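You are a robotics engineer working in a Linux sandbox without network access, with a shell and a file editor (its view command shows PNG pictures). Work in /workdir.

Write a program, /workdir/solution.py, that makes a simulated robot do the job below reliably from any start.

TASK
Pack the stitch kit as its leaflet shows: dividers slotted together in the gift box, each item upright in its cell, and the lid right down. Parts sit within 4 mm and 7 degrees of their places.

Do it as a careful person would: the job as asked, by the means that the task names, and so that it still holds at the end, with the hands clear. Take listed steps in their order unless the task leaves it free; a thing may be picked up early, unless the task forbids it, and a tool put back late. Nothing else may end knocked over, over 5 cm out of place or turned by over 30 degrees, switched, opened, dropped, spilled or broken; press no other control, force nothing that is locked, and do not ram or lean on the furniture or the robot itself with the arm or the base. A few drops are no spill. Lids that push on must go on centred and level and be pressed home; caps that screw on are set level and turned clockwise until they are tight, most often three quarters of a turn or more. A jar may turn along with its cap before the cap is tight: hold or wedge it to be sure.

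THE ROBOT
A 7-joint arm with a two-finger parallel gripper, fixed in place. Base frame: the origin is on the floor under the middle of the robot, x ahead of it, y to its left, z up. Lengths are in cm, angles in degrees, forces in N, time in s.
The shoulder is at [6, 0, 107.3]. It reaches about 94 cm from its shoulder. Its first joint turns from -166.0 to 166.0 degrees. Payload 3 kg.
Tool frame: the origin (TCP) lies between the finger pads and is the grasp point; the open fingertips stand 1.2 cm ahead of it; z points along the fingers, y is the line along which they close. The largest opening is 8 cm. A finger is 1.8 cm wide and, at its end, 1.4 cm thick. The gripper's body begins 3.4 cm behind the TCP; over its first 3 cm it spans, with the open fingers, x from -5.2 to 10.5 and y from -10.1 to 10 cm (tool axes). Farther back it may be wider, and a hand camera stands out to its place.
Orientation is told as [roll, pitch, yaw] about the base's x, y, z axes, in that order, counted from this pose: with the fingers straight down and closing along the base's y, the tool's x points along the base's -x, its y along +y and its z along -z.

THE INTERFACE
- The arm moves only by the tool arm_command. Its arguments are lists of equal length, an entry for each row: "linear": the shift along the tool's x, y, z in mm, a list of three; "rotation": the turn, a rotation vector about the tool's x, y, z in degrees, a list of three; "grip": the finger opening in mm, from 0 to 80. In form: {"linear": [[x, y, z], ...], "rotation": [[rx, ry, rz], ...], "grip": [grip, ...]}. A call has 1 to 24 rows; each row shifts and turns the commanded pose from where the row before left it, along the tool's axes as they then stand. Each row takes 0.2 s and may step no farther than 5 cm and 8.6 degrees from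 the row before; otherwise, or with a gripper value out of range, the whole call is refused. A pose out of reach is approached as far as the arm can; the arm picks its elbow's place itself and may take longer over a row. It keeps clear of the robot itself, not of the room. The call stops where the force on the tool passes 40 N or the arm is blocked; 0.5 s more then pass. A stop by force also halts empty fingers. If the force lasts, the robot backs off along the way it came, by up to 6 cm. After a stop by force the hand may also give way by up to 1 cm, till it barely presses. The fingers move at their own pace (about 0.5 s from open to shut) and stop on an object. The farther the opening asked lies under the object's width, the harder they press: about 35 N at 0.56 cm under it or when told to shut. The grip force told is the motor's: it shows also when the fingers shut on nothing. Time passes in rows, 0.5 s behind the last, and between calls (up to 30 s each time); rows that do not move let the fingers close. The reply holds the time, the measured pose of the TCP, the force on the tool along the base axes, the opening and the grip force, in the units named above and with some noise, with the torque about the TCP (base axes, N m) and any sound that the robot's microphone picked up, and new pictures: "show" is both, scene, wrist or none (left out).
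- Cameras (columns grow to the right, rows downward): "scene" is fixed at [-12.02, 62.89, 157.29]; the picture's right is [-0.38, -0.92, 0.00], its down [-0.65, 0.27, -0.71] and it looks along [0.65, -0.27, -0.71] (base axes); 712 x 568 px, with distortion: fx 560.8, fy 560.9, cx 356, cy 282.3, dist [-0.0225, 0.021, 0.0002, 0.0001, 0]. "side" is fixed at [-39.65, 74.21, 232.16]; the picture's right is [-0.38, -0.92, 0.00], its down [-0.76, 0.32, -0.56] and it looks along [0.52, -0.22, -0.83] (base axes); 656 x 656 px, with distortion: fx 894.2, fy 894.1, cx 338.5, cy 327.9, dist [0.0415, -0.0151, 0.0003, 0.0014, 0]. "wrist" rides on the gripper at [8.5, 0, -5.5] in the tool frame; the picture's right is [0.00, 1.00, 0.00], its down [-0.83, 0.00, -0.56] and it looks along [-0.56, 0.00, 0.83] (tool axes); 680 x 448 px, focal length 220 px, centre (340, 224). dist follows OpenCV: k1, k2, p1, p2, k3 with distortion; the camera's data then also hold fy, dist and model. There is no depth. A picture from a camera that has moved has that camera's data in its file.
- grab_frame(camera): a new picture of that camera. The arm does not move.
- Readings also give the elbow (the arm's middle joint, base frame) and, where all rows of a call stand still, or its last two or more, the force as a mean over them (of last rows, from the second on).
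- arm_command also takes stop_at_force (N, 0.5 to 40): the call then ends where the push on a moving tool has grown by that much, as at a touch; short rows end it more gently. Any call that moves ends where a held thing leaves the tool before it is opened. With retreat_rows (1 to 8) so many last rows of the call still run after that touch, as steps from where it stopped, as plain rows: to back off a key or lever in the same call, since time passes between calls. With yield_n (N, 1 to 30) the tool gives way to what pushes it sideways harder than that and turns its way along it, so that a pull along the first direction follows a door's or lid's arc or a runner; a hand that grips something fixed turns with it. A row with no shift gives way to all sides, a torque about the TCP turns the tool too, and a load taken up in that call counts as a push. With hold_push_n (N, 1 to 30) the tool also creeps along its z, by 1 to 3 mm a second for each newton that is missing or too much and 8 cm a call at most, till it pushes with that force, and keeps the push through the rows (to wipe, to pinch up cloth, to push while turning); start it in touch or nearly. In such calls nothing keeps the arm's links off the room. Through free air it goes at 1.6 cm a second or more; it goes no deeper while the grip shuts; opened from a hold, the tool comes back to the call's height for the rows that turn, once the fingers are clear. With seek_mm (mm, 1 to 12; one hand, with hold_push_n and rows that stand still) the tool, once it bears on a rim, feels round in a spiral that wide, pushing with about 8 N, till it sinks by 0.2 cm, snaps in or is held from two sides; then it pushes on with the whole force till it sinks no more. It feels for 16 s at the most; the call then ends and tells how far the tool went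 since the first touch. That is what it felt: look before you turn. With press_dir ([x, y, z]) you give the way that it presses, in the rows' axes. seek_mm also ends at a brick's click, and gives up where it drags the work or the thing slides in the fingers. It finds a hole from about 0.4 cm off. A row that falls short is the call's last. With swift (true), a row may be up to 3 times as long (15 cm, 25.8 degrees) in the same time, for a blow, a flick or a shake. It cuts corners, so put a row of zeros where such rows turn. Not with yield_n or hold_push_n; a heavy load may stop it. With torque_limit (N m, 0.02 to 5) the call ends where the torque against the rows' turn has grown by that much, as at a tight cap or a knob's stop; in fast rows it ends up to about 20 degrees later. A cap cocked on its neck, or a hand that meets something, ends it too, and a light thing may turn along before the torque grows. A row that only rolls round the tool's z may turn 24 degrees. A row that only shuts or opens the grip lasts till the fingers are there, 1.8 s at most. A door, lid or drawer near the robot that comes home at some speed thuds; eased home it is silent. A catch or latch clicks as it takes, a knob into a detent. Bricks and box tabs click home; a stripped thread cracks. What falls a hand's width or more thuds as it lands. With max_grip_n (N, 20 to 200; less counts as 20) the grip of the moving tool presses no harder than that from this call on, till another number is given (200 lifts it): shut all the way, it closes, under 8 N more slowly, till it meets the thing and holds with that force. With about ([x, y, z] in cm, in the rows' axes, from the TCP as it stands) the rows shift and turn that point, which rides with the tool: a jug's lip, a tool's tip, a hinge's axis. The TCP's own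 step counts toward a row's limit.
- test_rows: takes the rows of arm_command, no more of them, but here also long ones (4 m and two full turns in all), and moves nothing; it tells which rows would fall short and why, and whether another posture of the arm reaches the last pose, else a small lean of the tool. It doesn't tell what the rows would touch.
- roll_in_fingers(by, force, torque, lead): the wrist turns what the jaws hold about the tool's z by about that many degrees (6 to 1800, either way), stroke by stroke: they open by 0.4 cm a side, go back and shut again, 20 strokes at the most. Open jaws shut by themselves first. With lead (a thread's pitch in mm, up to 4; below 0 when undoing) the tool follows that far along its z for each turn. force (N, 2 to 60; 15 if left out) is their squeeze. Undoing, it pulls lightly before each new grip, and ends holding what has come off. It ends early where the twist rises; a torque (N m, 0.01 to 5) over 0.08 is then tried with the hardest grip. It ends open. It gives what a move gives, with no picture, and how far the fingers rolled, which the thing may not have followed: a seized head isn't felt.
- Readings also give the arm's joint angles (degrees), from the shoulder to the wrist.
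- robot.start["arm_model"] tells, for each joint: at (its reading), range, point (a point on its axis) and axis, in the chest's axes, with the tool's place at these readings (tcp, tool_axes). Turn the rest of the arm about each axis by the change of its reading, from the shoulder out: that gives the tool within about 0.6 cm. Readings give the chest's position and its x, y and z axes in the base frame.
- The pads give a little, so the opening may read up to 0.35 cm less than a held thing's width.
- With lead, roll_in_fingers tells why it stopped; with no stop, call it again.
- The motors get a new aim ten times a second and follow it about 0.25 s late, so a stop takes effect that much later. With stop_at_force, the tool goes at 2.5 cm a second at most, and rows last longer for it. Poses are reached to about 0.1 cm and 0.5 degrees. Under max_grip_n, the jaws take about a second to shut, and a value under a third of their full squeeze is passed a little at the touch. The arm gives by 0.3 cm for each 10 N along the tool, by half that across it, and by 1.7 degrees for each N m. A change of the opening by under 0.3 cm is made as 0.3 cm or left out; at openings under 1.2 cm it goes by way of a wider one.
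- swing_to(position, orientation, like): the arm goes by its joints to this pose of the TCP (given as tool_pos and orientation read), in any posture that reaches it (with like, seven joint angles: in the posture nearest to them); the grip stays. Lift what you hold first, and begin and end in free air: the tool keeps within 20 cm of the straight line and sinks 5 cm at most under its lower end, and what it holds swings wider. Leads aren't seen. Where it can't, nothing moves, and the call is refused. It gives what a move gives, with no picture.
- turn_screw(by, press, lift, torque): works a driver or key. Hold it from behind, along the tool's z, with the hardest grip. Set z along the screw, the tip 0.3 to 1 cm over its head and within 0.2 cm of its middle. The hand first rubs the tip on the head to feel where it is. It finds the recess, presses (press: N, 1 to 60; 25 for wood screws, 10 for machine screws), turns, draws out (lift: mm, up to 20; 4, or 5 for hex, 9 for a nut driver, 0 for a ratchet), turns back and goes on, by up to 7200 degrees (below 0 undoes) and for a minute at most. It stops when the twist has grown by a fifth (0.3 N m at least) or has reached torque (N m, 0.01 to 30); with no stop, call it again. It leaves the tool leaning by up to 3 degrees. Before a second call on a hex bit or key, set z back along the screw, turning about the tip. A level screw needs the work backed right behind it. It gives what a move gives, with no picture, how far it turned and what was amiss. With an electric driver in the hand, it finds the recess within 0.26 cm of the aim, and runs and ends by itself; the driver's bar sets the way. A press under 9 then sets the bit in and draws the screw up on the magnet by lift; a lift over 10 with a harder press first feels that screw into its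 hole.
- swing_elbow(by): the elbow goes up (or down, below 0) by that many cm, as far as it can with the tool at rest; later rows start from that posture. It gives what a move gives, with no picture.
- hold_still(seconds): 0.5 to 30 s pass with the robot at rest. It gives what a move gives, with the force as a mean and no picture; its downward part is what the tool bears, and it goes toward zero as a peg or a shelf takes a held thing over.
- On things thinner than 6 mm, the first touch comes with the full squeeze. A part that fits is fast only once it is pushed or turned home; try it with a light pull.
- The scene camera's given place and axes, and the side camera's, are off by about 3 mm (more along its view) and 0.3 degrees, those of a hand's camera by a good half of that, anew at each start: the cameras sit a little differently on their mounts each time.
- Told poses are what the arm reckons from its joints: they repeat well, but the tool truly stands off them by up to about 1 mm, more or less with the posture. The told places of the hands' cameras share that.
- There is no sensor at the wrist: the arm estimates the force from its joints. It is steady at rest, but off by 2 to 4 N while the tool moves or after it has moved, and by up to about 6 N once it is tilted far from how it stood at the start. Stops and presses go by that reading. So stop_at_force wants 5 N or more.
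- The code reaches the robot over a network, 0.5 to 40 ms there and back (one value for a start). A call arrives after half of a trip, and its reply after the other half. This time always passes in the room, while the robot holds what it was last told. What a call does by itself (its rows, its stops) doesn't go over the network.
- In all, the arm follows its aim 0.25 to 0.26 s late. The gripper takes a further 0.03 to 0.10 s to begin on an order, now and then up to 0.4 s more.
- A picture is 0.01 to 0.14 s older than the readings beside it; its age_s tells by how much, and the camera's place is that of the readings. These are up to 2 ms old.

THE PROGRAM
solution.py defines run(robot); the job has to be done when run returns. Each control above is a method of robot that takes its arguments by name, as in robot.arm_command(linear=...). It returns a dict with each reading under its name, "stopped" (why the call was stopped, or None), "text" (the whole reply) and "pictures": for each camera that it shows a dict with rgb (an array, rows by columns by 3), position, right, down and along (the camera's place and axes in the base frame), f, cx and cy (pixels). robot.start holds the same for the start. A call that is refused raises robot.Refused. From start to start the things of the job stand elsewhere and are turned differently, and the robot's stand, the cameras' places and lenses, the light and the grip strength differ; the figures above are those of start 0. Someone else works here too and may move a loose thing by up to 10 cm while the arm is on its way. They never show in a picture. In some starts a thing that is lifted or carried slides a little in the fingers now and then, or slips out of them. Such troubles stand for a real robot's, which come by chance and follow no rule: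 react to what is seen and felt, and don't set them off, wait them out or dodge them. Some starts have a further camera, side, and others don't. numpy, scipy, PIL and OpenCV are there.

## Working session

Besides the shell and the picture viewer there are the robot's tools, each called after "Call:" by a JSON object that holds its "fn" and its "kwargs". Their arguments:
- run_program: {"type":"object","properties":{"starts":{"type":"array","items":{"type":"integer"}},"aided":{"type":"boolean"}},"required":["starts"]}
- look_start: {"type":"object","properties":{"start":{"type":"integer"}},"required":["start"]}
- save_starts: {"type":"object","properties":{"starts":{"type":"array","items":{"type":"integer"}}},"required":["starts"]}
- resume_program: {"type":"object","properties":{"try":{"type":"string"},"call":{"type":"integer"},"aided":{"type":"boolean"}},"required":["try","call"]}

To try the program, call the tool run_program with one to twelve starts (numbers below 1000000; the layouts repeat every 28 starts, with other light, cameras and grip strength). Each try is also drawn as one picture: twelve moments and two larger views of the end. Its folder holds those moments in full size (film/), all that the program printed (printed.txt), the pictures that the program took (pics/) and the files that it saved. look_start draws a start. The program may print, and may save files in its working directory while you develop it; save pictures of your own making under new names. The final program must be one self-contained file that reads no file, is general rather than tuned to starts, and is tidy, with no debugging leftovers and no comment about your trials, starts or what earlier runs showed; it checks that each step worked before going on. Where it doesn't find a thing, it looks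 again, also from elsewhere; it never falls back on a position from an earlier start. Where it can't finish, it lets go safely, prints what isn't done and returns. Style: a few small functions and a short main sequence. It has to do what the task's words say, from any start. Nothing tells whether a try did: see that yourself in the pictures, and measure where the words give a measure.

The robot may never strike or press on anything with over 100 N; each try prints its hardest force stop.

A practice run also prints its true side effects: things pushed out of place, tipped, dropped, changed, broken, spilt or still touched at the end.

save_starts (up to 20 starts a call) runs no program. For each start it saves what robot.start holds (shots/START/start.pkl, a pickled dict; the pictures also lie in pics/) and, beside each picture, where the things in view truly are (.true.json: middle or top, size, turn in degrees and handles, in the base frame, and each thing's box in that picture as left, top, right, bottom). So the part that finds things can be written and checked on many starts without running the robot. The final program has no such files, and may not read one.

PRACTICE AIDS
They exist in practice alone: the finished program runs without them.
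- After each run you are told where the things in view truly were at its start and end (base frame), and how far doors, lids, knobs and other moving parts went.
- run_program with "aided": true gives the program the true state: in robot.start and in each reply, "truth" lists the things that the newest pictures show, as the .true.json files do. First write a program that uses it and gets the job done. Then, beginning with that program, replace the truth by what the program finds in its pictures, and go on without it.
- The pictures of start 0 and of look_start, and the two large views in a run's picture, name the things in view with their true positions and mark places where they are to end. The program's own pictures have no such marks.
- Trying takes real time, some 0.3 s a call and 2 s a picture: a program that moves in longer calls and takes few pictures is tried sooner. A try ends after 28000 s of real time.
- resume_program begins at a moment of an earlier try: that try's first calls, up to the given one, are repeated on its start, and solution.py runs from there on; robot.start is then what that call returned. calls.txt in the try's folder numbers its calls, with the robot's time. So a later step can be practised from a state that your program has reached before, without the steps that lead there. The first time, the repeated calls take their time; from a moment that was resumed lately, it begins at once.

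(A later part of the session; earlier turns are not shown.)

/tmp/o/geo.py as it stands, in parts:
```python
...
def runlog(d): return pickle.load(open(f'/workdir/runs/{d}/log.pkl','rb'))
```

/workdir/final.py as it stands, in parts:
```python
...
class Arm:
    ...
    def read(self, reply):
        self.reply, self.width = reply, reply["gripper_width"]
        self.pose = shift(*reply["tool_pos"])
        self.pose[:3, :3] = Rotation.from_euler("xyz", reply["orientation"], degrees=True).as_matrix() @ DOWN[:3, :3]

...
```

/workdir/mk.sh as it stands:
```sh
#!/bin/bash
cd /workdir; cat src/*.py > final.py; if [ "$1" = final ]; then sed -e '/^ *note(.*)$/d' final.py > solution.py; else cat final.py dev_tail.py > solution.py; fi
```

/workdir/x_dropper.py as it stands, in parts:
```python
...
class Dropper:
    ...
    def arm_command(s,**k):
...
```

View /workdir/v/a.png

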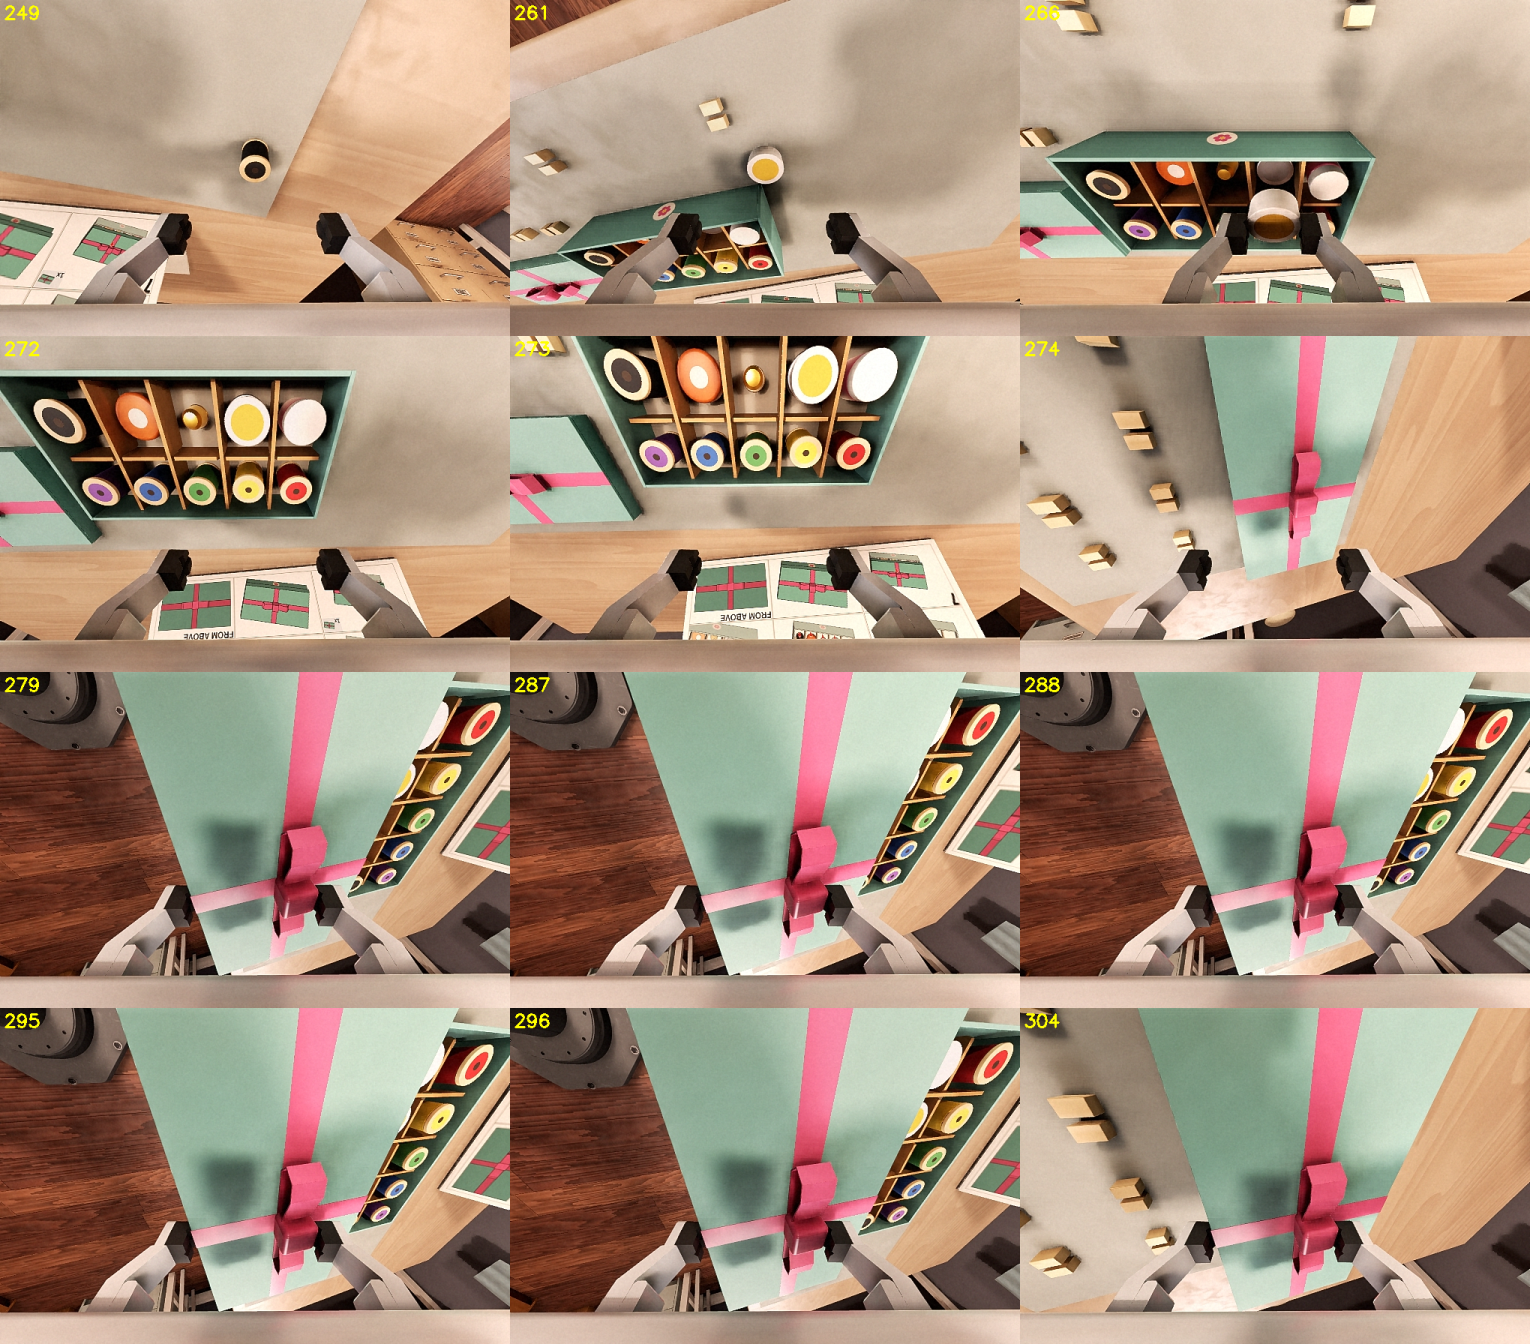

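```bash
cd /workdir && ./mk.sh && cat off.py && cat summ.py
```

```text
"""dev: offline views of a run"""
import geo,importlib,sys,cv2,numpy as np
import solution as S
from solution import *
from mont import mont
def runviews(d):
    L=geo.runlog(d); P=geo.runpics(d); out={}; k=0; mount=CAMERA_MOUNT
    r0=L[0][2]
    pose0=shift(*r0['tool_pos'])@DOWN; bias=spot(pose0-told_camera(P[0])@inv(CAMERA_MOUNT))
    cal=False
    for i,(n,a,r) in enumerate(L):
        if 'wrist' not in r['pictures']: continue
        p=P[k]; k+=1
        assert np.allclose(p['position'],r['pictures']['wrist']['position'],atol=.02),(i,k)
        p.update({x:r['pictures']['wrist'][x] for x in ('position','right','down','along')})
        out[i]=(p,r)
    bq=0
    for i,(p,r) in list(out.items())[:6]:
        if r['gripper_width']>7.9:
            q,s=fit([View(p,CAMERA_MOUNT)],Pads(r['gripper_width']),np.eye(4),(0.3,0.3,0.3,0.1,0.1,0.15),(12,9,6,4,3,2,2))
            if q>bq: bq=q; mount=inv(s)@CAMERA_MOUNT
    V={}
    for i,(p,r) in out.items():
        pose=shift(*bias)@told_camera(p)@inv(CAMERA_MOUNT); v=View(p,pose@mount)
        for hull in [PALM_HULL]+[(h+r['gripper_width']/2*Y)*(1,sd,1) for h in FINGER_HULLS for sd in (-1,1)]: v.free[v.covered(apply(pose,hull),4)]=0
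        v.tool=pose; v.truth=r.get('truth'); v.width=r['gripper_width']; V[i]=v
    return V
def tp(t): return shift(*t['centre'])@turn(Z,t['yaw'])
def tr(v,name): return [tp(t) for t in v.truth if name in t['name']][0]
def draw(v,things,k=2,crop=None,flip=True):
    im=cv2.resize(v.rgb[...,::-1].astype(np.uint8),None,fx=k,fy=k,interpolation=cv2.INTER_CUBIC); A=[]
    for part,pose in things:
        P=v.project(apply(pose,part.edges(local(pose,v.eye))[:,0])); A.append(P)
        for p in np.clip(P,-99,2000): cv2.circle(im,tuple(np.round((p+.5)*k-.5).astype(int)),1,(255,0,255),-1)
    if crop:
        P=np.concatenate(A); a=np.maximum(P.min(0)-crop,0)*k; b=(P.max(0)+crop)*k; im=im[int(a[1]):int(b[1]),int(a[0]):int(b[0])]
    return np.ascontiguousarray(im[::-1,::-1] if flip else im)
np.set_printoptions(precision=2,suppress=True,linewidth=160)
def pv(T): return np.r_[T[:3,3],rotation_vector(T)]
def prep(d,idx=None):
    idx=idx or (slice(1,4) if d[:3]=='006' else slice(2,7) if d<'011' else slice(2,8))
    V=runviews(d); T=geo.runlog(d)[0][2]['truth']; views=[V[k] for k in list(V)[idx]]
    b=Bench(); tb=tp(T[0])@shift(z=2.3); b.box.pose=tb
    ring=apply(b.box.pose,corners(span(-25,25,2),span(-14,10,2),[-4.6])); ring=ring[b.box.distance(ring)>3]
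    g=grey_gains(np.concatenate([v.colours_at(ring) for v in views]))
    for v in V.values(): v.balance(g)
    b.mat.pose=tb@shift(0,-1.6,-4.6)
    return V,T,views,b
def crop(v,part,pose,col,k=4,m=28):
    c=v.project(spot(pose)).round().astype(int)
    if not(0<c[0]<680 and 0<c[1]<448): return np.zeros((2*m*k,4*m*k,3),np.uint8)
    im=draw(v,[(part,pose)],k,flip=False); mp=cv2.resize(cv2.cvtColor(np.uint8(255*v.colour(col)*(v.free>0)),cv2.COLOR_GRAY2BGR),None,fx=k,fy=k)
    f=lambda a:cv2.getRectSubPix(a,(2*m*k,2*m*k),tuple((c*k).astype(float)))[::-1,::-1]
    return np.hstack([f(im),f(mp)])
S.note=lambda *a:None
import geo,sys,re,numpy as np,glob,os
from solution import *
np.set_printoptions(precision=2,suppress=True,linewidth=160)
def tool(r):
    p=shift(*r['tool_pos']); p[:3,:3]=Rotation.from_euler("xyz",r["orientation"],degrees=True).as_matrix()@DOWN[:3,:3]; return p
def nums(s): return [float(x) for x in re.findall(r'-?\d+\.\d*',s)]
def match(T,name): return [x for x in T if all(w in x['name'] for w in name.split())]
for d in sorted(sum([[os.path.basename(x) for x in glob.glob(f'runs/{a}*')] for a in sys.argv[1:]],[])):
    L=geo.runlog(d); N=open(f'runs/{d}/notes.txt').read().split('\n'); print('==',d,len(L),'calls',open(f'runs/{d}/printed.txt').read().strip()[-300:])
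    T0=L[0][2].get('truth'); out=[]
    for n in N:
        m=re.match(r'\[(\d+)\] +(.*)',n)
        if not m: continue
        i,t=int(m[1]),m[2]; v=nums(t); show=False
        if t.startswith('found'):
            name=re.match(r'found ([a-z ]+) ',t)[1]; show=v[0]<.42 or v[-1]>4
            if T0 and i<12 and len(v)>3 and match(T0,name):
                tb=shift(*T0[0]['centre'])@turn(Z,T0[0]['yaw'])@shift(z=2.3)
                x=min(match(T0,name),key=lambda x:norm(local(tb,np.array(x['centre']))-v[1:4])); e=norm(local(tb,np.array(x['centre']))-v[1:4])
                if e>.6 or abs(x['tilt']-v[-1])>5 or show: show=True; t+=f" ERR {e:.1f} truetilt {x['tilt']}"
        elif t.startswith('follow'): show=v[0]<.3 or norm(v[1:4])>.4
        elif t.startswith('then'): show=v[0]<.3 or norm(v[1:4])>.4
        elif t.startswith('inspect'): show=v[0]<.35 or norm(v[1:4])>.22
        elif t.startswith('take'): show=abs(v[0])>.2 or abs(v[5])>17; t=t[:t.index(']')+1]
        elif t.startswith('held'): show='SLID' in t
        elif t.startswith('slot'): show=v[0]>.35
        elif t.startswith('drop'): show=abs(v[0])>.2 or v[3]>2.9 or norm(v[4:6])>2
        elif t.startswith('plan'): show=not v or v[0]>5
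        elif t.startswith('calibrated'): show=v[0]<.9
        elif t.startswith(('box','closed','mat','lid plan','pressed')): show=False
        elif t.startswith('STOP'): show=not any(q.startswith((f'[{i}] slot',f'[{i}] lid ',f'[{i}] pressed',f'[{i}] put down')) for q in N); t=t[:5]+t[13:62]+t[t.index(' F='):]
        else: show=True
        if show: out.append((i,re.sub(r' +',' ',t).replace('-0. ','0 ').replace(' 0. ',' 0 ')))
    last={}; heldat={}
    for i,(n,k,r) in enumerate(L):
        for x in (r.get('truth') or []) if 'tool_pos' in r else []:
            c=np.array(x['centre']); nm=x['name']
            if 'short' in nm: continue
            l=local(tool(r),c); held=i>12 and r['finger_force']>5 and r['gripper_width']<7 and norm(l)<3.5 and abs(l[1])<.5 and 'box' not in nm
            if held:
                tk=[nums(q) for q in N if ' take ' in q and int(q[1:q.index(']')])<=i][-1]
                g=shift(*tk[1:4])@turn(tk[4:7])@DOWN; e=l-spot(inv(g))
                if norm(e)>.35 and r['gripper_width']>.1: out.append((i,f"  truth: in hand {nm} off {e} tilt {x['tilt']}"))
                heldat[nm]=i
            elif nm in last and heldat.get(nm,-1)<last[nm][1] and norm(c-last[nm][0])>.25 and ('box' in nm or not(last.get('teal gift box') and norm((c-last['teal gift box'][0])[:2])<10.5)): out.append((i,f"  truth: {nm} moved {c-last[nm][0]} tilt {x['tilt']} yaw {x['yaw']}"))
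            last[nm]=(c,i)
    for i,t in sorted(out,key=lambda o:o[0]): print(f' [{i}] {t}')
```

Call:
{"fn": "run_program", "kwargs": {"starts": [129], "aided": true}}

```text
start 129: the program ran to its end; ended at 1250 s after 552 calls; force stops 0; side effects: none; picture: runs/038_start129/film.png
truly, at the start (base frame, cm): teal gift box middle [63.3, 27.9, 77.2], turned -45.0 degrees; long divider middle [53.7, 18.4, 76.4], turned -45.0 degrees; short divider middle [69.3, 9.2, 76.4], turned 45.0 degrees; short divider middle [73.0, 5.5, 76.4], turned 45.0 degrees; short divider middle [76.7, 1.8, 76.4], turned 45.0 degrees; short divider middle [80.3, -1.9, 76.4], turned 45.0 degrees; red thread spool middle [35.3, 38.4, 76.8], turned -46.0 degrees; yellow thread spool middle [44.5, 60.4, 76.8], turned -126.0 degrees; green thread spool middle [28.7, 41.6, 76.8], turned 92.0 degrees; blue thread spool middle [60.5, 19.5, 76.8], turned 43.0 degrees; purple thread spool middle [47.2, 41.4, 76.8], turned -178.0 degrees; black thread spool middle [41.7, 56.7, 76.8], turned -141.0 degrees; pink bead pot middle [59.2, 49.0, 76.7], turned -128.0 degrees; brass thimble middle [49.0, 18.9, 76.0], turned -142.0 degrees; orange tape measure middle [37.0, 53.0, 75.7], turned -81.0 degrees; silver pin tin middle [32.0, 49.3, 75.7], turned 171.0 degrees
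truly, at the end (base frame, cm): teal gift box middle [58.7, 22.9, 77.2], turned -45.0 degrees; long divider middle [58.6, 22.9, 76.8], turned -45.0 degrees; short divider middle [57.1, 24.4, 76.8], turned 47.0 degrees; short divider middle [54.1, 27.5, 76.8], turned 44.0 degrees; short divider middle [60.1, 21.3, 76.8], turned 45.0 degrees; short divider middle [63.2, 18.3, 76.8], turned 45.0 degrees; red thread spool middle [54.8, 31.3, 77.2], turned -48.0 degrees; yellow thread spool middle [57.8, 27.9, 77.2], turned -143.0 degrees; green thread spool middle [61.1, 25.0, 77.2], turned 76.0 degrees; blue thread spool middle [63.8, 22.0, 77.2], turned 62.0 degrees; purple thread spool middle [67.2, 19.2, 77.2], turned -175.0 degrees; black thread spool middle [63.1, 15.0, 77.2], turned -152.0 degrees; pink bead pot middle [50.9, 27.7, 77.1], turned -132.0 degrees; brass thimble middle [56.9, 21.2, 76.4], turned -126.0 degrees; orange tape measure middle [60.0, 18.2, 76.1], turned -95.0 degrees; silver pin tin middle [53.7, 24.2, 76.1], turned 153.0 degrees
Not finished: the lid does not go in. Not packed: lid.
```

```bash
cd /workdir && export OMP_NUM_THREADS=1 OPENBLAS_NUM_THREADS=1 && python3 summ.py 038 | cut -c1-200 | head -70; grep -n "lid plan" runs/038_start129/notes.txt | head -2; awk '/lid plan/{f=1} f' runs/038_start129/notes.txt | head -50 | cut -c1-220
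```

```text
== 038_start129 553 calls Not finished: the lid does not go in. Not packed: lid.
 [17]   truth: in hand long divider off [0.12 0.01 0.4 ] tilt 0
 [18]   truth: in hand long divider off [0.11 0.02 0.45] tilt 0
 [19]   truth: in hand long divider off [0.14 0.   0.44] tilt 0
 [20]   truth: in hand long divider off [0.08 0.04 0.39] tilt 0
 [21]   truth: in hand long divider off [0.08 0.01 0.39] tilt 0
 [22]   truth: in hand long divider off [ 0.05 -0.04  0.39] tilt 0
 [23] STOP in row 3: the force on the tool changed by as muc F=[-0.2, 1.6, 0.6] z=[63.36, 27.93, 78.53]
 [23]   truth: in hand long divider off [0.09 0.   0.43] tilt 0
 [24]   truth: in hand long divider off [ 0.1  -0.01  0.42] tilt 0
 [43]   truth: teal gift box moved [ 0.4 -0.4  0. ] tilt 0 yaw -45.0
 [45] follow gift box 0.80 [ 0.62 -0.01 0.04 0 0 0.86]
 [45] then 0.80 [ 0.62 -0.01 0.04 0 0 0.86]
 [77]   truth: teal gift box moved [ 0.4 -0.3  0. ] tilt 0 yaw -45.0
 [79] follow gift box 0.82 [ 0.51 -0.01 0.03 0 0 0.35]
 [79] then 0.82 [ 0.51 -0.01 0.03 0 0 0.35]
 [94]   truth: teal gift box moved [ 0.2 -0.2  0. ] tilt 0 yaw -45.0
 [221] take lid -0.01 [ 0 2.66 1.15 0 23.49 178.46]
 [228] STOP in row 7: the force on the tool changed by as muc F=[-0.2, 0.3, 2.0] z=[62.2, 25.18, 82.53]
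 [228]   truth: teal gift box moved [-0.3 -0.1  0. ] tilt 0 yaw -45.0
 [229] lid 1.40 [ 0.01 0.44 -1.33 1.3 0.03 0.26]
 [231] follow gift box 0.48 [-0.17 -0.57 -0.03 0 0 -0.25]
 [231] then 0.56 [-0.18 -0.39 -0.11 0 0. -0.25]
 [235] STOP in row 7: the force on the tool changed by as muc F=[0.3, -2.5, 2.5] z=[61.76, 25.18, 82.58]
 [235]   truth: teal gift box moved [-0.3 -0.4  0. ] tilt 0 yaw -45.0
 [236] lid 1.54 [-0.01 0.5 -1.46 1.28 0.23 0.11]
 [238] follow gift box 0.53 [ 0.04 -0.4 0 0 0 -0.64]
 [238] then 0.53 [ 0.04 -0.4 0 0 0 -0.64]
 [242] STOP in row 7: the force on the tool changed by as muc F=[-2.7, -1.0, 3.2] z=[61.72, 24.62, 82.51]
 [242]   truth: teal gift box moved [-0.3 -0.2  0. ] tilt 0 yaw -46.0
 [243] lid 1.45 [-0.02 0.42 -1.38 1.39 -0.24 0.28]
 [247] put down lid None [ 88.01 11.65 76.81 0 0. 135.62]
 [253] take lid 0.10 [ 0 2.66 1.15 0 23.49 178.46]
 [260]   truth: teal gift box moved [-0.4 -0.3  0. ] tilt 0 yaw -46.0
 [261] lid 1.43 [-0.03 0.41 -1.37 0.52 0.32 0.15]
 [263] follow gift box 0.51 [-0.12 -0.56 -0.03 0 0 -0.37]
 [263] then 0.51 [-0.12 -0.56 -0.03 0 0 -0.37]
 [267] STOP in row 7: the force on the tool changed by as muc F=[0.0, 0.1, 1.6] z=[60.7, 24.27, 82.48]
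 [267]   truth: teal gift box moved [-0.3 -0.4  0. ] tilt 0 yaw -47.0
 [268] lid 1.50 [ 0 0.46 -1.43 0.9 0 0.21]
 [270] follow gift box 0.45 [ 0.05 -0.51 -0.02 0 0 -0.85]
 [270] then 0.45 [ 0.05 -0.51 -0.02 0 0 -0.85]
 [274] STOP in row 7: the force on the tool changed by as muc F=[-1.2, 0.0, 0.8] z=[60.65, 23.7, 82.41]
 [274]   truth: teal gift box moved [-0.4 -0.3  0. ] tilt 0 yaw -47.0
 [275] lid 1.37 [ 0 0.43 -1.31 1.71 -0.16 0.12]
 [279] put down lid None [ 87.89 11.85 76.63 -0.03 -0.08 135.74]
 [282] follow gift box 0.85 [-0.03 -0.45 0.07 0 0 0.1 ]
 [282] then 0.85 [-0.03 -0.45 0.07 0 0 0.1 ]
 [285] take lid -0.01 [ 0 2.66 1.15 0 23.49 178.46]
 [292] STOP in row 7: the force on the tool changed by as muc F=[-0.8, -3.2, 5.4] z=[60.17, 23.42, 82.34]
 [292]   truth: teal gift box moved [-0.4 -0.3  0. ] tilt 0 yaw -47.0
 [293] lid 1.41 [-0.03 0.41 -1.35 1.19 0.02 0.31]
 [295] follow gift box 0.43 [-0.03 -0.6 -0.03 0 0 -0.54]
 [295] then 0.43 [-0.03 -0.6 -0.03 0 0 -0.54]
 [300] STOP in row 7: the force on the tool changed by as muc F=[-0.9, -0.5, 1.3] z=[59.58, 23.29, 82.35]
 [300]   truth: teal gift box moved [-0.4 -0.4  0. ] tilt 0 yaw -48.0
 [301] lid 1.46 [ 0 0.46 -1.39 1.07 -0.13 -0.03]
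 [303] held lid [ 0.01 -0.03 -0.06 -4.5 0.3 -0.07] SLID
 [303] follow gift box 0.43 [ 0 -0.48 -0.02 0 0 -0.67]
 [303] then 0.43 [ 0 -0.48 -0.02 0 0 -0.67]
 [307] STOP in row 7: the force on the tool changed by as muc F=[1.5, -0.1, 0.4] z=[59.55, 22.75, 82.55]
 [307]   truth: teal gift box moved [-0.4 -0.3  0. ] tilt 0 yaw -48.0
 [308] lid 1.42 [ 0.05 0.37 -1.38 1.17 0.17 -0.02]
 [312] put down lid None [ 87.75 11.95 76.6 -0.07 -0.15 135.84]
 [315] follow gift box 0.84 [-0.03 -0.5 0.07 0 0 0.19]
 [315] then 0.84 [-0.03 -0.5 0.07 0 0 0.19]
 [318] take lid -0.01 [ 0 2.66 1.15 0 23.49 178.46]
 [325]   truth: teal gift box moved [-0.4 -0.3  0. ] tilt 0 yaw -48.0
 [326] lid 1.40 [-0.02 0.37 -1.35 0.49 0.07 -0.02]
 [328] follow gift box 0.44 [-0.03 -0.43 -0.01 0 0 -0.41]
229:[218] lid plan [  0.     2.66   1.15   0.    23.49 178.46]
231:[219] lid plan [  0.     2.66   1.15   0.    23.49 178.46]
[218] lid plan [  0.     2.66   1.15   0.    23.49 178.46]
[219] follow lid 0.79 [-0.01 -0.01 -0.06  0.   -0.   -0.11]
[219] lid plan [  0.     2.66   1.15   0.    23.49 178.46]
[221] take lid -0.01 [  0.     2.66   1.15   0.    23.49 178.46] [ 86.15   9.75  77.96  65.37 160.25  21.1 ]
[222] closed 7.28
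[224] held lid [-0.26 -0.09 -0.19  0.6   0.2  -0.03] 
[224] follow gift box 0.62 [ 0.06 -0.25 -0.03 -0.    0.   -0.33]
[224]    then 0.62 [ 0.06 -0.25 -0.03 -0.    0.   -0.33]
[228] STOP stopped in row 7: the force on the tool changed by as much as was asked; the commanded pose now lies on the row's line, as far along as the tool got F=[-0.2, 0.3, 2.0] z=[62.2, 25.18, 82.53]
[229] STOP stopped in row 3: the force on the tool changed by as much as was asked; the commanded pose now lies on the row's line, as far along as the tool got F=[-2.1, -0.5, 6.0] z=[62.24, 25.19, 82.51]
[229] lid 1.40 [ 0.01  0.44 -1.33  1.3   0.03  0.26]
[231] held lid [-0.04 -0.01 -0.02 -0.32  0.35 -0.15] 
[231] follow gift box 0.48 [-0.17 -0.57 -0.03 -0.    0.   -0.25]
[231]    then 0.56 [-0.18 -0.39 -0.11  0.    0.   -0.25]
[235] STOP stopped in row 7: the force on the tool changed by as much as was asked; the commanded pose now lies on the row's line, as far along as the tool got F=[0.3, -2.5, 2.5] z=[61.76, 25.18, 82.58]
[236] STOP stopped in row 3: the force on the tool changed by as much as was asked; the commanded pose now lies on the row's line, as far along as the tool got F=[-2.2, -2.2, 3.9] z=[61.71, 25.22, 82.58]
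[236] lid 1.54 [-0.01  0.5  -1.46  1.28  0.23  0.11]
[238] held lid [ 0.01  0.    0.04 -0.99  0.41 -0.13] 
[238] follow gift box 0.53 [ 0.04 -0.4  -0.   -0.    0.   -0.64]
[238]    then 0.53 [ 0.04 -0.4  -0.   -0.    0.   -0.64]
[242] STOP stopped in row 7: the force on the tool changed by as much as was asked; the commanded pose now lies on the row's line, as far along as the tool got F=[-2.7, -1.0, 3.2] z=[61.72, 24.62, 82.51]
[243] STOP stopped in row 2: the force on the tool changed by as much as was asked; the commanded pose now lies on the row's line, as far along as the tool got F=[-1.1, 1.0, 2.9] z=[61.74, 24.61, 82.49]
[243] lid 1.45 [-0.02  0.42 -1.38  1.39 -0.24  0.28]
[245] held lid [-0.05 -0.02 -0.03 -0.16 -0.17  0.09] 
[247] put down lid None [ 88.01  11.65  76.81   0.     0.   135.62]
[250] follow gift box 0.82 [ 0.04 -0.38  0.09 -0.   -0.   -0.03]
[250]    then 0.82 [ 0.04 -0.38  0.09 -0.   -0.   -0.03]
[250] lid plan [  0.     2.66   1.15   0.    23.49 178.46]
[251] follow lid 0.80 [0.19 0.07 0.01 0.   0.   0.04]
[251] lid plan [  0.     2.66   1.15   0.    23.49 178.46]
[253] take lid 0.10 [  0.     2.66   1.15   0.    23.49 178.46] [ 86.03   9.94  77.78  65.19 160.3   21.2 ]
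[254] closed 7.32
[256] held lid [-0.18 -0.05 -0.01  1.22  0.07 -0.4 ] 
[256] follow gift box 0.66 [ 0.   -0.18 -0.03 -0.    0.   -0.24]
[256]    then 0.66 [ 0.   -0.18 -0.03 -0.    0.   -0.24]
[261] STOP stopped in row 3: the force on the tool changed by as much as was asked; the commanded pose now lies on the row's line, as far along as the tool got F=[-4.0, -1.6, 8.4] z=[61.3, 24.39, 82.42]
[261] lid 1.43 [-0.03  0.41 -1.37  0.52  0.32  0.15]
[263] held lid [-0.03 -0.   -0.01 -0.42  0.6  -0.22] 
[263] follow gift box 0.51 [-0.12 -0.56 -0.03 -0.    0.   -0.37]
[263]    then 0.51 [-0.12 -0.56 -0.03 -0.    0.   -0.37]
[267] STOP stopped in row 7: the force on the tool changed by as much as was asked; the commanded pose now lies on the row's line, as far along as the tool got F=[0.0, 0.1, 1.6] z=[60.7, 24.27, 82.48]
[268] STOP stopped in row 3: the force on the tool changed by as much as was asked; the commanded pose now lies on the row's line, as far along as the tool got F=[0.2, 1.2, 0.8] z=[60.69, 24.29, 82.49]
[268] lid 1.50 [ 0.    0.46 -1.43  0.9  -0.    0.21]
[270] held lid [ 0.   -0.    0.02 -1.18  0.17  0.08] 
[270] follow gift box 0.45 [ 0.05 -0.51 -0.02 -0.    0.   -0.85]
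[270]    then 0.45 [ 0.05 -0.51 -0.02 -0.    0.   -0.85]
[274] STOP stopped in row 7: the force on the tool changed by as much as was asked; the commanded pose now lies on the row's line, as far along as the tool got F=[-1.2, 0.0, 0.8] z=[60.65, 23.7, 82.41]
[275] STOP stopped in row 2: the force on the tool changed by as much as was asked; the commanded pose now lies on the row's line, as far along as the tool got F=[-1.5, -0.7, 0.9] z=[60.65, 23.67, 82.38]
[275] lid 1.37 [ 0.    0.43 -1.31  1.71 -0.16  0.12]
[277] held lid [-0.05 -0.02 -0.03 -0.14 -0.23  0.15] 
```

```bash
cd /workdir && for d in runs/03[4-6]_*; do echo "== $d"; awk '/lid plan/{f=1} f' $d/notes.txt | grep -E "take lid|held lid|follow gift|\] lid [0-9-]|lid on" | cut -c1-110 | awk '/take lid/{w=($0~/2\.66/)} w' ; done | head -120; grep calibrated runs/038*/notes.txt
```

```text
== runs/034_start72
== runs/034_start73
[230] take lid 0.03 [  0.     2.66   1.15   0.    23.49 178.46] [ 86.23   9.78  78.02  65.31 160.28  21.1 ]
[238] follow gift box 0.87 [ 0.    0.02  0.02  0.   -0.    0.  ]
[239] follow gift box 0.87 [ 0.01  0.01 -0.01  0.    0.    0.01]
[242] take lid 0.04 [  0.     2.66   1.15   0.    23.49 178.46] [ 86.32   9.81  78.02  65.53 160.17  21.09]
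[245] held lid [-0.18 -0.07 -0.1   0.61  0.34 -0.2 ] 
[245] follow gift box 0.64 [ 0.05 -0.08  0.01  0.   -0.    0.02]
[250] lid -0.04 [-0.01 -0.02  0.04  0.41  0.57 -0.  ]
[254] lid on 0.84 [-0.21 -0.07 -0.02 -0.19  0.05  0.06]
== runs/034_start74
== runs/034_start75
== runs/034_start76
== runs/034_start77
== runs/034_start78
== runs/034_start79
[227] take lid 0.01 [  0.     2.66   1.15   0.    23.49 178.46] [ 82.75  25.51  77.95  66.67 159.59  21.01]
[230] held lid [-0.17 -0.09 -0.18 -2.48  0.15 -0.13] SLID
[230] follow gift box 0.43 [ 0.   -0.03  0.01  0.   -0.   -0.04]
[235] lid -0.15 [-0.   -0.02  0.15  0.12  0.15  0.05]
[239] lid on 0.84 [-0.25 -0.11 -0.03 -0.23  0.15 -0.04]
== runs/034_start80
== runs/034_start81
== runs/034_start82
[264] take lid -0.06 [  0.     2.66   1.15   0.    23.49 178.46] [ 85.17  19.34  77.92  66.23 159.82  21.04]
[267] held lid [-0.21 -0.06 -0.05  0.33  0.24 -0.11] 
[267] follow gift box 0.59 [ 0.04  0.17  0.03  0.   -0.   -0.26]
[272] lid 0.02 [ 0.01  0.05 -0.    0.33  0.48  0.43]
[276] lid on 0.84 [-0.32 -0.07 -0.01 -0.21  0.19 -0.26]
== runs/034_start83
== runs/035_start84
[230] take lid 0.01 [  0.6    2.66   1.15   0.    23.49 178.46] [ 84.64  26.89  77.99  66.09 159.88  21.05]
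[233] held lid [-0.26 -0.07 -0.13  0.51  0.35  0.01] 
[233] follow gift box 0.66 [-0.01 -0.18 -0.01 -0.    0.    0.08]
[238] lid 0.36 [ 0.02  0.07 -0.36  0.41 -0.13 -0.31]
[242] lid on 0.83 [-0.22 -0.07 -0.06 -0.29 -0.12 -0.16]
== runs/035_start85
== runs/035_start86
== runs/035_start87
== runs/035_start88
== runs/035_start89
== runs/035_start90
[243] take lid -0.20 [  0.     2.66   1.15   0.    23.49 178.46] [ 78.04  33.39  78.    66.3  159.78  21.04]
[246] held lid [-0.24 -0.08 -0.1   0.49  0.28  0.13] 
[246] follow gift box 0.58 [ 0.01 -0.06 -0.01  0.    0.    0.01]
[251] lid -0.13 [-0.04 -0.05  0.12  0.19 -0.2  -0.14]
[255] lid on 0.84 [-0.24 -0.18 -0.03 -0.31 -0.02  0.12]
== runs/035_start91
== runs/035_start92
== runs/035_start93
== runs/035_start94
== runs/035_start95
[227] take lid 0.01 [  0.     2.66   1.15   0.    23.49 178.46] [ 85.13  19.3   78.02  66.09 159.89  21.05]
[230] held lid [-0.16 -0.07 -0.16  0.67  0.15 -0.14] 
[230] follow gift box 0.63 [-0.07 -0.02 -0.    0.   -0.   -0.07]
[235] lid -0.07 [-0.03 -0.02  0.07 -0.13  0.03  0.06]
[239] lid on 0.83 [-0.09 -0.1  -0.06 -0.39 -0.18  0.11]
== runs/036_start100
== runs/036_start101
[231] take lid 0.06 [  0.     2.66   1.15   0.    23.49 178.46] [ 86.17   9.71  77.82  64.98 160.44  21.12]
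[234] held lid [-0.12 -0.06 -0.12  0.37  0.2  -0.35] 
[234] follow gift box 0.59 [-0.07  0.    0.01  0.   -0.   -0.01]
[239] lid -0.04 [ 0.05 -0.03  0.04  0.07 -0.12 -0.12]
[243] lid on 0.83 [-0.22 -0.16 -0.04 -0.48  0.02  0.21]
== runs/036_start102
== runs/036_start103
== runs/036_start104
== runs/036_start105
== runs/036_start110
[260] take lid 0.04 [  0.     2.66   1.15   0.    23.49 178.46] [ 85.07  19.34  77.98  66.36 159.75  21.03]
[263] held lid [-0.21 -0.05 -0.11  0.22  0.1  -0.04] 
[263] follow gift box 0.61 [ 0.02  0.   -0.01  0.    0.   -0.16]
[268] lid 0.00 [ 0.06 -0.01 -0.    0.42  0.23  0.03]
[272] lid on 0.84 [-0.31 -0.16 -0.04 -0.34  0.    0.08]
== runs/036_start116
[273] take lid -0.20 [  0.     2.66   1.15   0.    23.49 178.46] [ 85.16  12.3   77.98  66.19 159.84  21.04]
[276] held lid [-0.15 -0.07 -0.02  0.09  0.11 -0.14] 
[276] follow gift box 0.41 [ 0.01  0.02  0.01  0.   -0.    0.05]
[281] lid -0.02 [-0.01 -0.    0.02 -0.01  0.06  0.05]
[285] lid on 0.84 [-0.2  -0.13 -0.03 -0.43  0.03  0.01]
== runs/036_start96
[235] take lid -0.16 [  0.     2.66   1.15 -14.78  23.86  -3.14] [  88.43   22.68   78.2  -155.84   68.58  -41
[238] held lid [ 0.12 -0.15 -0.14 -6.16 -0.17 -0.26] SLID
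[238] follow gift box 0.66 [-0.19 -0.25 -0.    0.   -0.    0.28]
[243] lid 1.27 [ 0.54 -0.23 -1.13 -0.58 -0.03 -0.22]
[245] held lid [ 0.01 -0.    0.   -0.1  -0.03  0.11] 
[245] follow gift box 0.72 [-0.04 -0.64 -0.    0.   -0.    0.5 ]
[246] held lid [-0.05 -0.01  0.09 -0.4  -0.53 -0.07] 
[246] follow gift box 0.72 [-0.   -0.07  0.    0.   -0.    0.03]
[251] lid 0.37 [ 0.17 -0.14 -0.3   0.22  0.14  0.21]
[255] lid on 0.77 [  0.09  -2.13   0.52  -0.04 -16.73 178.86]
[256] follow gift box 0.48 [ 0.14  0.28 -0.01 -0.    0.   -0.35]
== runs/036_start97
[250] take lid -0.04 [  0.     2.66   1.15   0.    23.49 178.46] [ 84.78  18.86  77.97  66.74 159.56  21.01]
[253] held lid [-0.17 -0.07 -0.12  0.93  0.18  0.12] 
[253] follow gift box 0.66 [ 0.11 -0.12 -0.01  0.    0.   -0.04]
[258] lid 0.25 [ 0.04  0.04 -0.25  0.53  0.23  0.38]
[262] lid on 0.84 [-0.22 -0.06 -0.05 -0.35  0.04 -0.56]
== runs/036_start98
[231] take lid 0.02 [  0.     2.66   1.15   0.    23.49 178.46] [ 85.15  19.36  78.17  66.24 159.81  21.04]
[234] held lid [-0.18 -0.06 -0.13  0.46  0.35 -0.25] 
[234] follow gift box 0.55 [ 0.07 -0.03  0.    0.   -0.   -0.02]
[239] lid -0.11 [-0.03 -0.04  0.1   0.16  0.06 -0.  ]
[243] lid on 0.81 [  -0.09   -0.09   -0.05    0.07   -0.3  -179.85]
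== runs/036_start99
[5] calibrated 0.96 [ 0.08 -0.06  0.07  0.07  0.   -0.09]
```

```bash
cd /workdir && cat > solution.py <<'EOF'
def run(robot):
    r=robot.start
    print({k:v for k,v in r.items() if k not in ('pictures','text','truth','arm_model')})
    robot.grab_frame(camera="wrist"); robot.grab_frame(camera="scene")
    try: robot.grab_frame(camera="side")
    except Exception as e: print(e)
    r=robot.hold_still(seconds=1); print(r['text'])
EOF
python3 - <<'EOF'
import geo,numpy as np
L=geo.runlog('038_start129')
for i in range(221,232):
    n,k,r=L[i]; print(i,len(k.get('linear',[])),r['tool_pos'],r['orientation'],r['ft_force'],r['moment'],r['gripper_width'],r['finger_force'],[ (t['centre'],t['yaw'],t['tilt']) for t in r.get('truth') or [] if 'box' in t['name']], r.get('joint angles'))
EOF
```

```text
221 14 [86.18, 9.73, 77.95] [14.8, 0.0, -44.5] [-2.7, 0.6, 1.0] [-0.12, -0.3, 0.08] 8.0 0.1 [([64.3, 27.1, 77.2], -45.0, 0)] [12.3, 67.2, -11.3, 58.9, 27.4, 45.4, 35.5]
222 3 [86.21, 9.73, 77.94] [15.2, 0.0, -44.4] [-3.4, 0.5, 3.4] [-0.03, -0.36, 0.11] 7.28 44.0 [([64.3, 27.1, 77.2], -45.0, 0)] [12.2, 67.0, -11.0, 59.2, 27.7, 44.9, 35.1]
223 3 [86.14, 9.76, 81.42] [14.8, 0.0, -44.4] [-0.1, 0.2, 1.1] [-0.06, 0.09, 0.03] 7.28 43.8 [([64.3, 27.1, 77.2], -45.0, 0)] [12.7, 62.8, -11.7, 61.7, 26.9, 47.0, 35.8]
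224 13 [51.97, 14.5, 84.45] [15.0, 0.1, -44.7] [-0.4, -1.3, 0.6] [0.09, 0.09, 0.18] 7.28 43.6 [([64.3, 27.1, 77.2], -45.0, 0)] [27.5, 12.9, -5.5, 145.8, 43.7, 10.3, 24.7]
225 7 [62.74, 25.68, 84.38] [10.7, 0.0, -45.1] [-0.1, 2.1, 0.8] [-0.21, -0.02, 0.1] 7.28 43.1 [([64.3, 27.1, 77.2], -45.0, 0)] [41.6, 30.0, -16.8, 117.6, 27.4, 25.6, 48.8]
226 4 [62.79, 25.66, 83.89] [10.3, 0.2, -44.6] [0.4, 2.2, 1.1] [-0.21, 0.01, 0.1] 7.28 43.4 [([64.3, 27.1, 77.2], -45.0, 0)] [41.2, 30.8, -16.4, 117.0, 27.4, 26.0, 48.3]
227 5 [62.76, 25.68, 82.93] [10.9, 0.1, -44.8] [2.9, -1.9, 2.5] [0.07, -0.14, 0.13] 7.28 43.0 [([64.3, 27.1, 77.2], -45.0, 0)] [40.5, 31.7, -15.4, 117.2, 28.7, 24.1, 47.3]
228 7 [62.2, 25.18, 82.53] [14.4, 0.5, -44.9] [-0.2, 0.3, 2.0] [-0.14, 0.07, 0.08] 7.24 42.1 [([64.0, 27.0, 77.2], -45.0, 0)] [36.8, 30.7, -11.1, 120.1, 33.7, 18.8, 42.0]
229 7 [62.24, 25.19, 82.51] [14.3, 0.3, -45.0] [-2.1, -0.5, 6.0] [-0.33, 0.04, 0.04] 7.24 41.7 [([64.0, 27.0, 77.2], -45.0, 0)] [37.0, 30.8, -11.3, 120.0, 33.4, 18.8, 42.3]
230 3 [62.23, 25.23, 84.95] [14.7, 0.1, -44.9] [1.8, 1.3, -0.1] [-0.22, 0.16, 0.04] 7.24 41.6 [([64.0, 27.0, 77.2], -45.0, 0)] [38.4, 27.7, -13.0, 121.1, 31.5, 20.5, 44.0]
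231 8 [51.78, 14.54, 84.38] [16.1, 0.1, -44.6] [-0.5, 0.1, -0.5] [-0.04, 0.01, 0.15] 7.24 41.8 [([64.0, 27.0, 77.2], -45.0, 0)] [29.3, 13.0, -6.5, 145.7, 50.1, 9.9, 19.0]
```

Call:
{"fn": "resume_program", "kwargs": {"try": "038_start129", "call": 229, "aided": true}}

```text
start 129: the program ran to its end; ended at 547 s after 4 calls; force stops 0; side effects: kit lid is still touched; picture: runs/039_start129/film.png
truly, at the start (base frame, cm): teal gift box middle [63.3, 27.9, 77.2], turned -45.0 degrees; long divider middle [53.7, 18.4, 76.4], turned -45.0 degrees; short divider middle [69.3, 9.2, 76.4], turned 45.0 degrees; short divider middle [73.0, 5.5, 76.4], turned 45.0 degrees; short divider middle [76.7, 1.8, 76.4], turned 45.0 degrees; short divider middle [80.3, -1.9, 76.4], turned 45.0 degrees; red thread spool middle [35.3, 38.4, 76.8], turned -46.0 degrees; yellow thread spool middle [44.5, 60.4, 76.8], turned -126.0 degrees; green thread spool middle [28.7, 41.6, 76.8], turned 92.0 degrees; blue thread spool middle [60.5, 19.5, 76.8], turned 43.0 degrees; purple thread spool middle [47.2, 41.4, 76.8], turned -178.0 degrees; black thread spool middle [41.7, 56.7, 76.8], turned -141.0 degrees; pink bead pot middle [59.2, 49.0, 76.7], turned -128.0 degrees; brass thimble middle [49.0, 18.9, 76.0], turned -142.0 degrees; orange tape measure middle [37.0, 53.0, 75.7], turned -81.0 degrees; silver pin tin middle [32.0, 49.3, 75.7], turned 171.0 degrees
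truly, at the end (base frame, cm): teal gift box middle [64.0, 27.0, 77.2], turned -45.0 degrees; gift box lid middle [64.1, 27.1, 81.3], turned -45.0 degrees; stitch kit board middle [62.2, 26.9, 74.9], turned -45.0 degrees; stitch kit leaflet middle [79.7, 55.5, 87.3], turned -38.0 degrees
{'stopped': "stopped in row 3: the force on the tool changed by as much as was asked; the commanded pose now lies on the row's line, as far along as the tool got", 't': 545.5, 'tool_pos': [62.25, 25.18, 82.52], 'orientation': [14.3, 0.3, -45.0], 'ft_force': [-2.1, -0.5, 6.0], 'moment': [-0.33, 0.04, 0.04], 'gripper_width': 7.24, 'finger_force': 41.7, 'joint angles': [37.0, 30.8, -11.3, 120.0, 33.4, 18.8, 42.3], 'elbow': [25.49, 12.61, 130.3], "joints allow a turn about the tool's z of": [90.0, -320.0], 'chest position': [0.01, 0.02, 107.3], 'chest axes': [[1.0, 0.0, 0.0], [0.0, 1.0, 0.0], [0.0, 0.0, 1.0]], 'stopped in row 3': "the force on the tool changed by as much as was asked; the commanded pose now lies on the row's line, as far along as the tool got"}
t: 547.2
tool_pos: [62.25, 25.18, 82.52]
orientation: [14.3, 0.3, -45.0]
ft_force: [-1.1, -0.3, 4.6]
mean force: [-1.21, -0.3, 4.67]
moment: [-0.23, 0.05, 0.04]
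gripper_width: 7.24
finger_force: 41.9
joint angles: [37.0, 30.8, -11.3, 120.0, 33.4, 18.8, 42.3]
elbow: [25.49, 12.61, 130.3]
chest position: [0.01, 0.02, 107.3]
chest axes: [[1.0, 0.0, 0.0], [0.0, 1.0, 0.0], [0.0, 0.0, 1.0]]
```

```bash
cd /workdir && cat xp.sh; python3 - <<'EOF'
import geo,numpy as np,pickle
L=geo.runlog('038_start129')
for i in (227,228,229):
    n,k,r=L[i]; print(i,np.round(k['linear'],2).tolist(),np.round(k['rotation'],2).tolist(),k['grip'][0],{a:b for a,b in k.items() if a not in('linear','rotation','grip')})
k=L[228][1]
open('solution.py','w').write(f'''
import numpy as np
LIN={k['linear']}
ROT={k['rotation']}
def show(tag,r):
    T={{t['name']:t for t in r['truth']}}
    b=T.get('teal gift box'); l=T.get('gift box lid')
    uv=lambda c:np.round([(c[0]-c[1])*.7071,(c[0]+c[1])*.7071,c[2]],2)
    print(tag,'tool',uv(r['tool_pos']),r['orientation'],r['ft_force'],'box',b and (uv(b['centre']),b['yaw'],b['tilt']),'lid',l and (uv(l['centre']),l['yaw'],l['tilt']))
    return l,b
def run(robot):
    r=robot.arm_command(linear=[[0,0,0]],rotation=[[0,0,0]],grip=[0],show="wrist"); print(show('start',r))
    for i,(a,b) in enumerate(zip(LIN,ROT)):
        r=robot.arm_command(linear=[a],rotation=[b],grip=[0],stop_at_force=10); show(i,r)
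''')
EOF
```

```text
#!/bin/bash
# xp.sh file : solution.py = sources + experiment (which defines run) + logging
cd /workdir; cat src/*.py > final.py; cat final.py $1 dev_tail.py > solution.py
227 [[0.08, -0.64, 3.35], [0.08, -0.65, 3.35], [0.08, -0.65, 3.35], [0.0, 0.0, 0.0], [0.0, 0.0, 0.0]] [[-0.05, -0.01, 0.03], [-0.05, -0.01, 0.03], [-0.05, -0.01, 0.03], [0.0, 0.0, 0.0], [0.0, 0.0, 0.0]] 0.0 {'show': 'none', 'stop_at_force': 10}
228 [[0.0, -1.8, -0.34], [0.0, -1.8, -0.34], [0.0, -1.8, -0.34], [-0.01, -0.89, 1.7], [-0.01, -0.92, 1.68], [-0.01, -0.96, 1.66], [-0.01, -0.99, 1.64]] [[-0.0, 0.0, -0.0], [0.0, -0.0, 0.0], [0.0, -0.0, 0.0], [-1.25, 0.0, -0.0], [-1.25, 0.0, -0.0], [-1.25, 0.0, -0.0], [-1.25, 0.0, -0.0]] 0.0 {'show': 'none', 'stop_at_force': 10}
229 [[-0.09, -1.02, 3.7], [-0.09, -1.03, 3.7], [-0.08, -1.05, 3.7], [-0.08, -1.06, 3.69], [-0.07, -1.08, 3.69], [0.0, 0.0, 0.0], [0.0, 0.0, 0.0]] [[-0.24, -0.05, -0.04], [-0.24, -0.05, -0.04], [-0.24, -0.05, -0.04], [-0.24, -0.05, -0.04], [-0.24, -0.05, -0.04], [0.0, 0.0, 0.0], [0.0, 0.0, 0.0]] 0.0 {'show': 'none', 'stop_at_force': 10}
```

Call:
{"fn": "resume_program", "kwargs": {"try": "038_start129", "call": 227, "aided": true}}

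```text
start 129: the program ran to its end; ended at 548 s after 8 calls; force stops 0; side effects: kit lid is still touched; picture: runs/040_start129/film.png
truly, at the start (base frame, cm): teal gift box middle [63.3, 27.9, 77.2], turned -45.0 degrees; long divider middle [53.7, 18.4, 76.4], turned -45.0 degrees; short divider middle [69.3, 9.2, 76.4], turned 45.0 degrees; short divider middle [73.0, 5.5, 76.4], turned 45.0 degrees; short divider middle [76.7, 1.8, 76.4], turned 45.0 degrees; short divider middle [80.3, -1.9, 76.4], turned 45.0 degrees; red thread spool middle [35.3, 38.4, 76.8], turned -46.0 degrees; yellow thread spool middle [44.5, 60.4, 76.8], turned -126.0 degrees; green thread spool middle [28.7, 41.6, 76.8], turned 92.0 degrees; blue thread spool middle [60.5, 19.5, 76.8], turned 43.0 degrees; purple thread spool middle [47.2, 41.4, 76.8], turned -178.0 degrees; black thread spool middle [41.7, 56.7, 76.8], turned -141.0 degrees; pink bead pot middle [59.2, 49.0, 76.7], turned -128.0 degrees; brass thimble middle [49.0, 18.9, 76.0], turned -142.0 degrees; orange tape measure middle [37.0, 53.0, 75.7], turned -81.0 degrees; silver pin tin middle [32.0, 49.3, 75.7], turned 171.0 degrees
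truly, at the end (base frame, cm): teal gift box middle [64.0, 26.9, 77.2], turned -45.0 degrees; long divider middle [64.0, 26.9, 76.8], turned -45.0 degrees; short divider middle [62.5, 28.5, 76.8], turned 47.0 degrees; short divider middle [59.4, 31.5, 76.8], turned 45.0 degrees; short divider middle [65.5, 25.4, 76.8], turned 45.0 degrees; short divider middle [68.6, 22.4, 76.8], turned 45.0 degrees; red thread spool middle [59.9, 35.0, 77.2], turned -46.0 degrees; yellow thread spool middle [62.9, 31.8, 77.2], turned -141.0 degrees; green thread spool middle [66.1, 28.8, 77.2], turned 78.0 degrees; blue thread spool middle [68.9, 25.9, 77.2], turned 59.0 degrees; purple thread spool middle [72.1, 22.8, 77.2], turned -178.0 degrees; black thread spool middle [68.1, 18.9, 77.2], turned -156.0 degrees; pink bead pot middle [56.0, 31.1, 77.1], turned -128.0 degrees; brass thimble middle [62.1, 25.0, 76.4], turned -125.0 degrees; orange tape measure middle [65.2, 22.0, 76.1], turned -96.0 degrees; silver pin tin middle [59.0, 28.0, 76.1], turned 156.0 degrees
start tool [26.21 62.53 82.94] [10.9, 0.1, -44.8] [3.0, -1.9, 2.6] box (array([26.3 , 64.63, 77.2 ]), -45.0, 0) lid None
(None, {'name': 'teal gift box', 'centre': [64.3, 27.1, 77.2], 'size': [21.8, 11.3, 4.6], 'yaw': -45.0, 'tilt': 0, 'foot_top_z': [74.9, 79.5]})
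0 tool [26.23 62.33 82.8 ] [10.7, 0.4, -44.7] [0.4, -0.4, 0.5] box (array([26.23, 64.56, 77.2 ]), -45.0, 0) lid None
1 tool [26.19 62.21 82.79] [10.7, 0.4, -44.7] [1.0, 0.2, 1.7] box (array([26.16, 64.49, 77.2 ]), -45.0, 0) lid None
2 tool [26.2  62.02 82.85] [10.6, 0.5, -44.7] [1.1, 1.2, 1.1] box (array([26.16, 64.35, 77.2 ]), -45.0, 0) lid None
3 tool [26.21 61.91 82.66] [11.7, 0.4, -44.7] [-0.7, 1.2, 1.2] box (array([26.23, 64.28, 77.2 ]), -45.0, 0) lid None
4 tool [26.14 61.89 82.55] [13.0, 0.3, -44.7] [0.0, 1.1, 1.7] box (array([26.23, 64.28, 77.2 ]), -45.0, 0) lid None
5 tool [26.3  61.81 82.51] [14.3, 0.4, -44.7] [-0.1, 0.7, 5.1] box (array([26.23, 64.28, 77.2 ]), -45.0, 0) lid None
6 tool [26.25 61.74 82.53] [15.3, 0.3, -44.7] [-1.6, 1.0, 9.9] box (array([26.23, 64.28, 77.2 ]), -45.0, 0) lid None
```

```bash
cd /workdir && ls runs/039_start129/pics | tail -8; python3 - <<'EOF'
s=open('solution.py').read()
s=s[:s.index('def run')]+'''def run(robot):
    r=robot.grab_frame(camera="side"); print([t for t in r['truth'] if 'lid' in t['name']], len(r['truth']))
    r=robot.arm_command(linear=[[0,0,0]],rotation=[[0,0,0]],grip=[0]); print(show('start',r))
    for i,(a,b) in enumerate(zip(LIN,ROT)):
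        r=robot.arm_command(linear=[a],rotation=[b],grip=[0],stop_at_force=10); show(i,r)
        if i in (2,6): r2=robot.grab_frame(camera="side"); print([t for t in r2['truth'] if 'lid' in t['name']])
    r=robot.grab_frame(camera="scene"); print([t for t in r['truth'] if 'lid' in t['name']], len(r['truth']))
    r=robot.hold_still(seconds=1); show('end',r)
'''
open('solution.py','w').write(s)
EOF
```

```text
270_wrist.json
270_wrist.png
271_scene.json
271_scene.png
272_side.json
272_side.png
```

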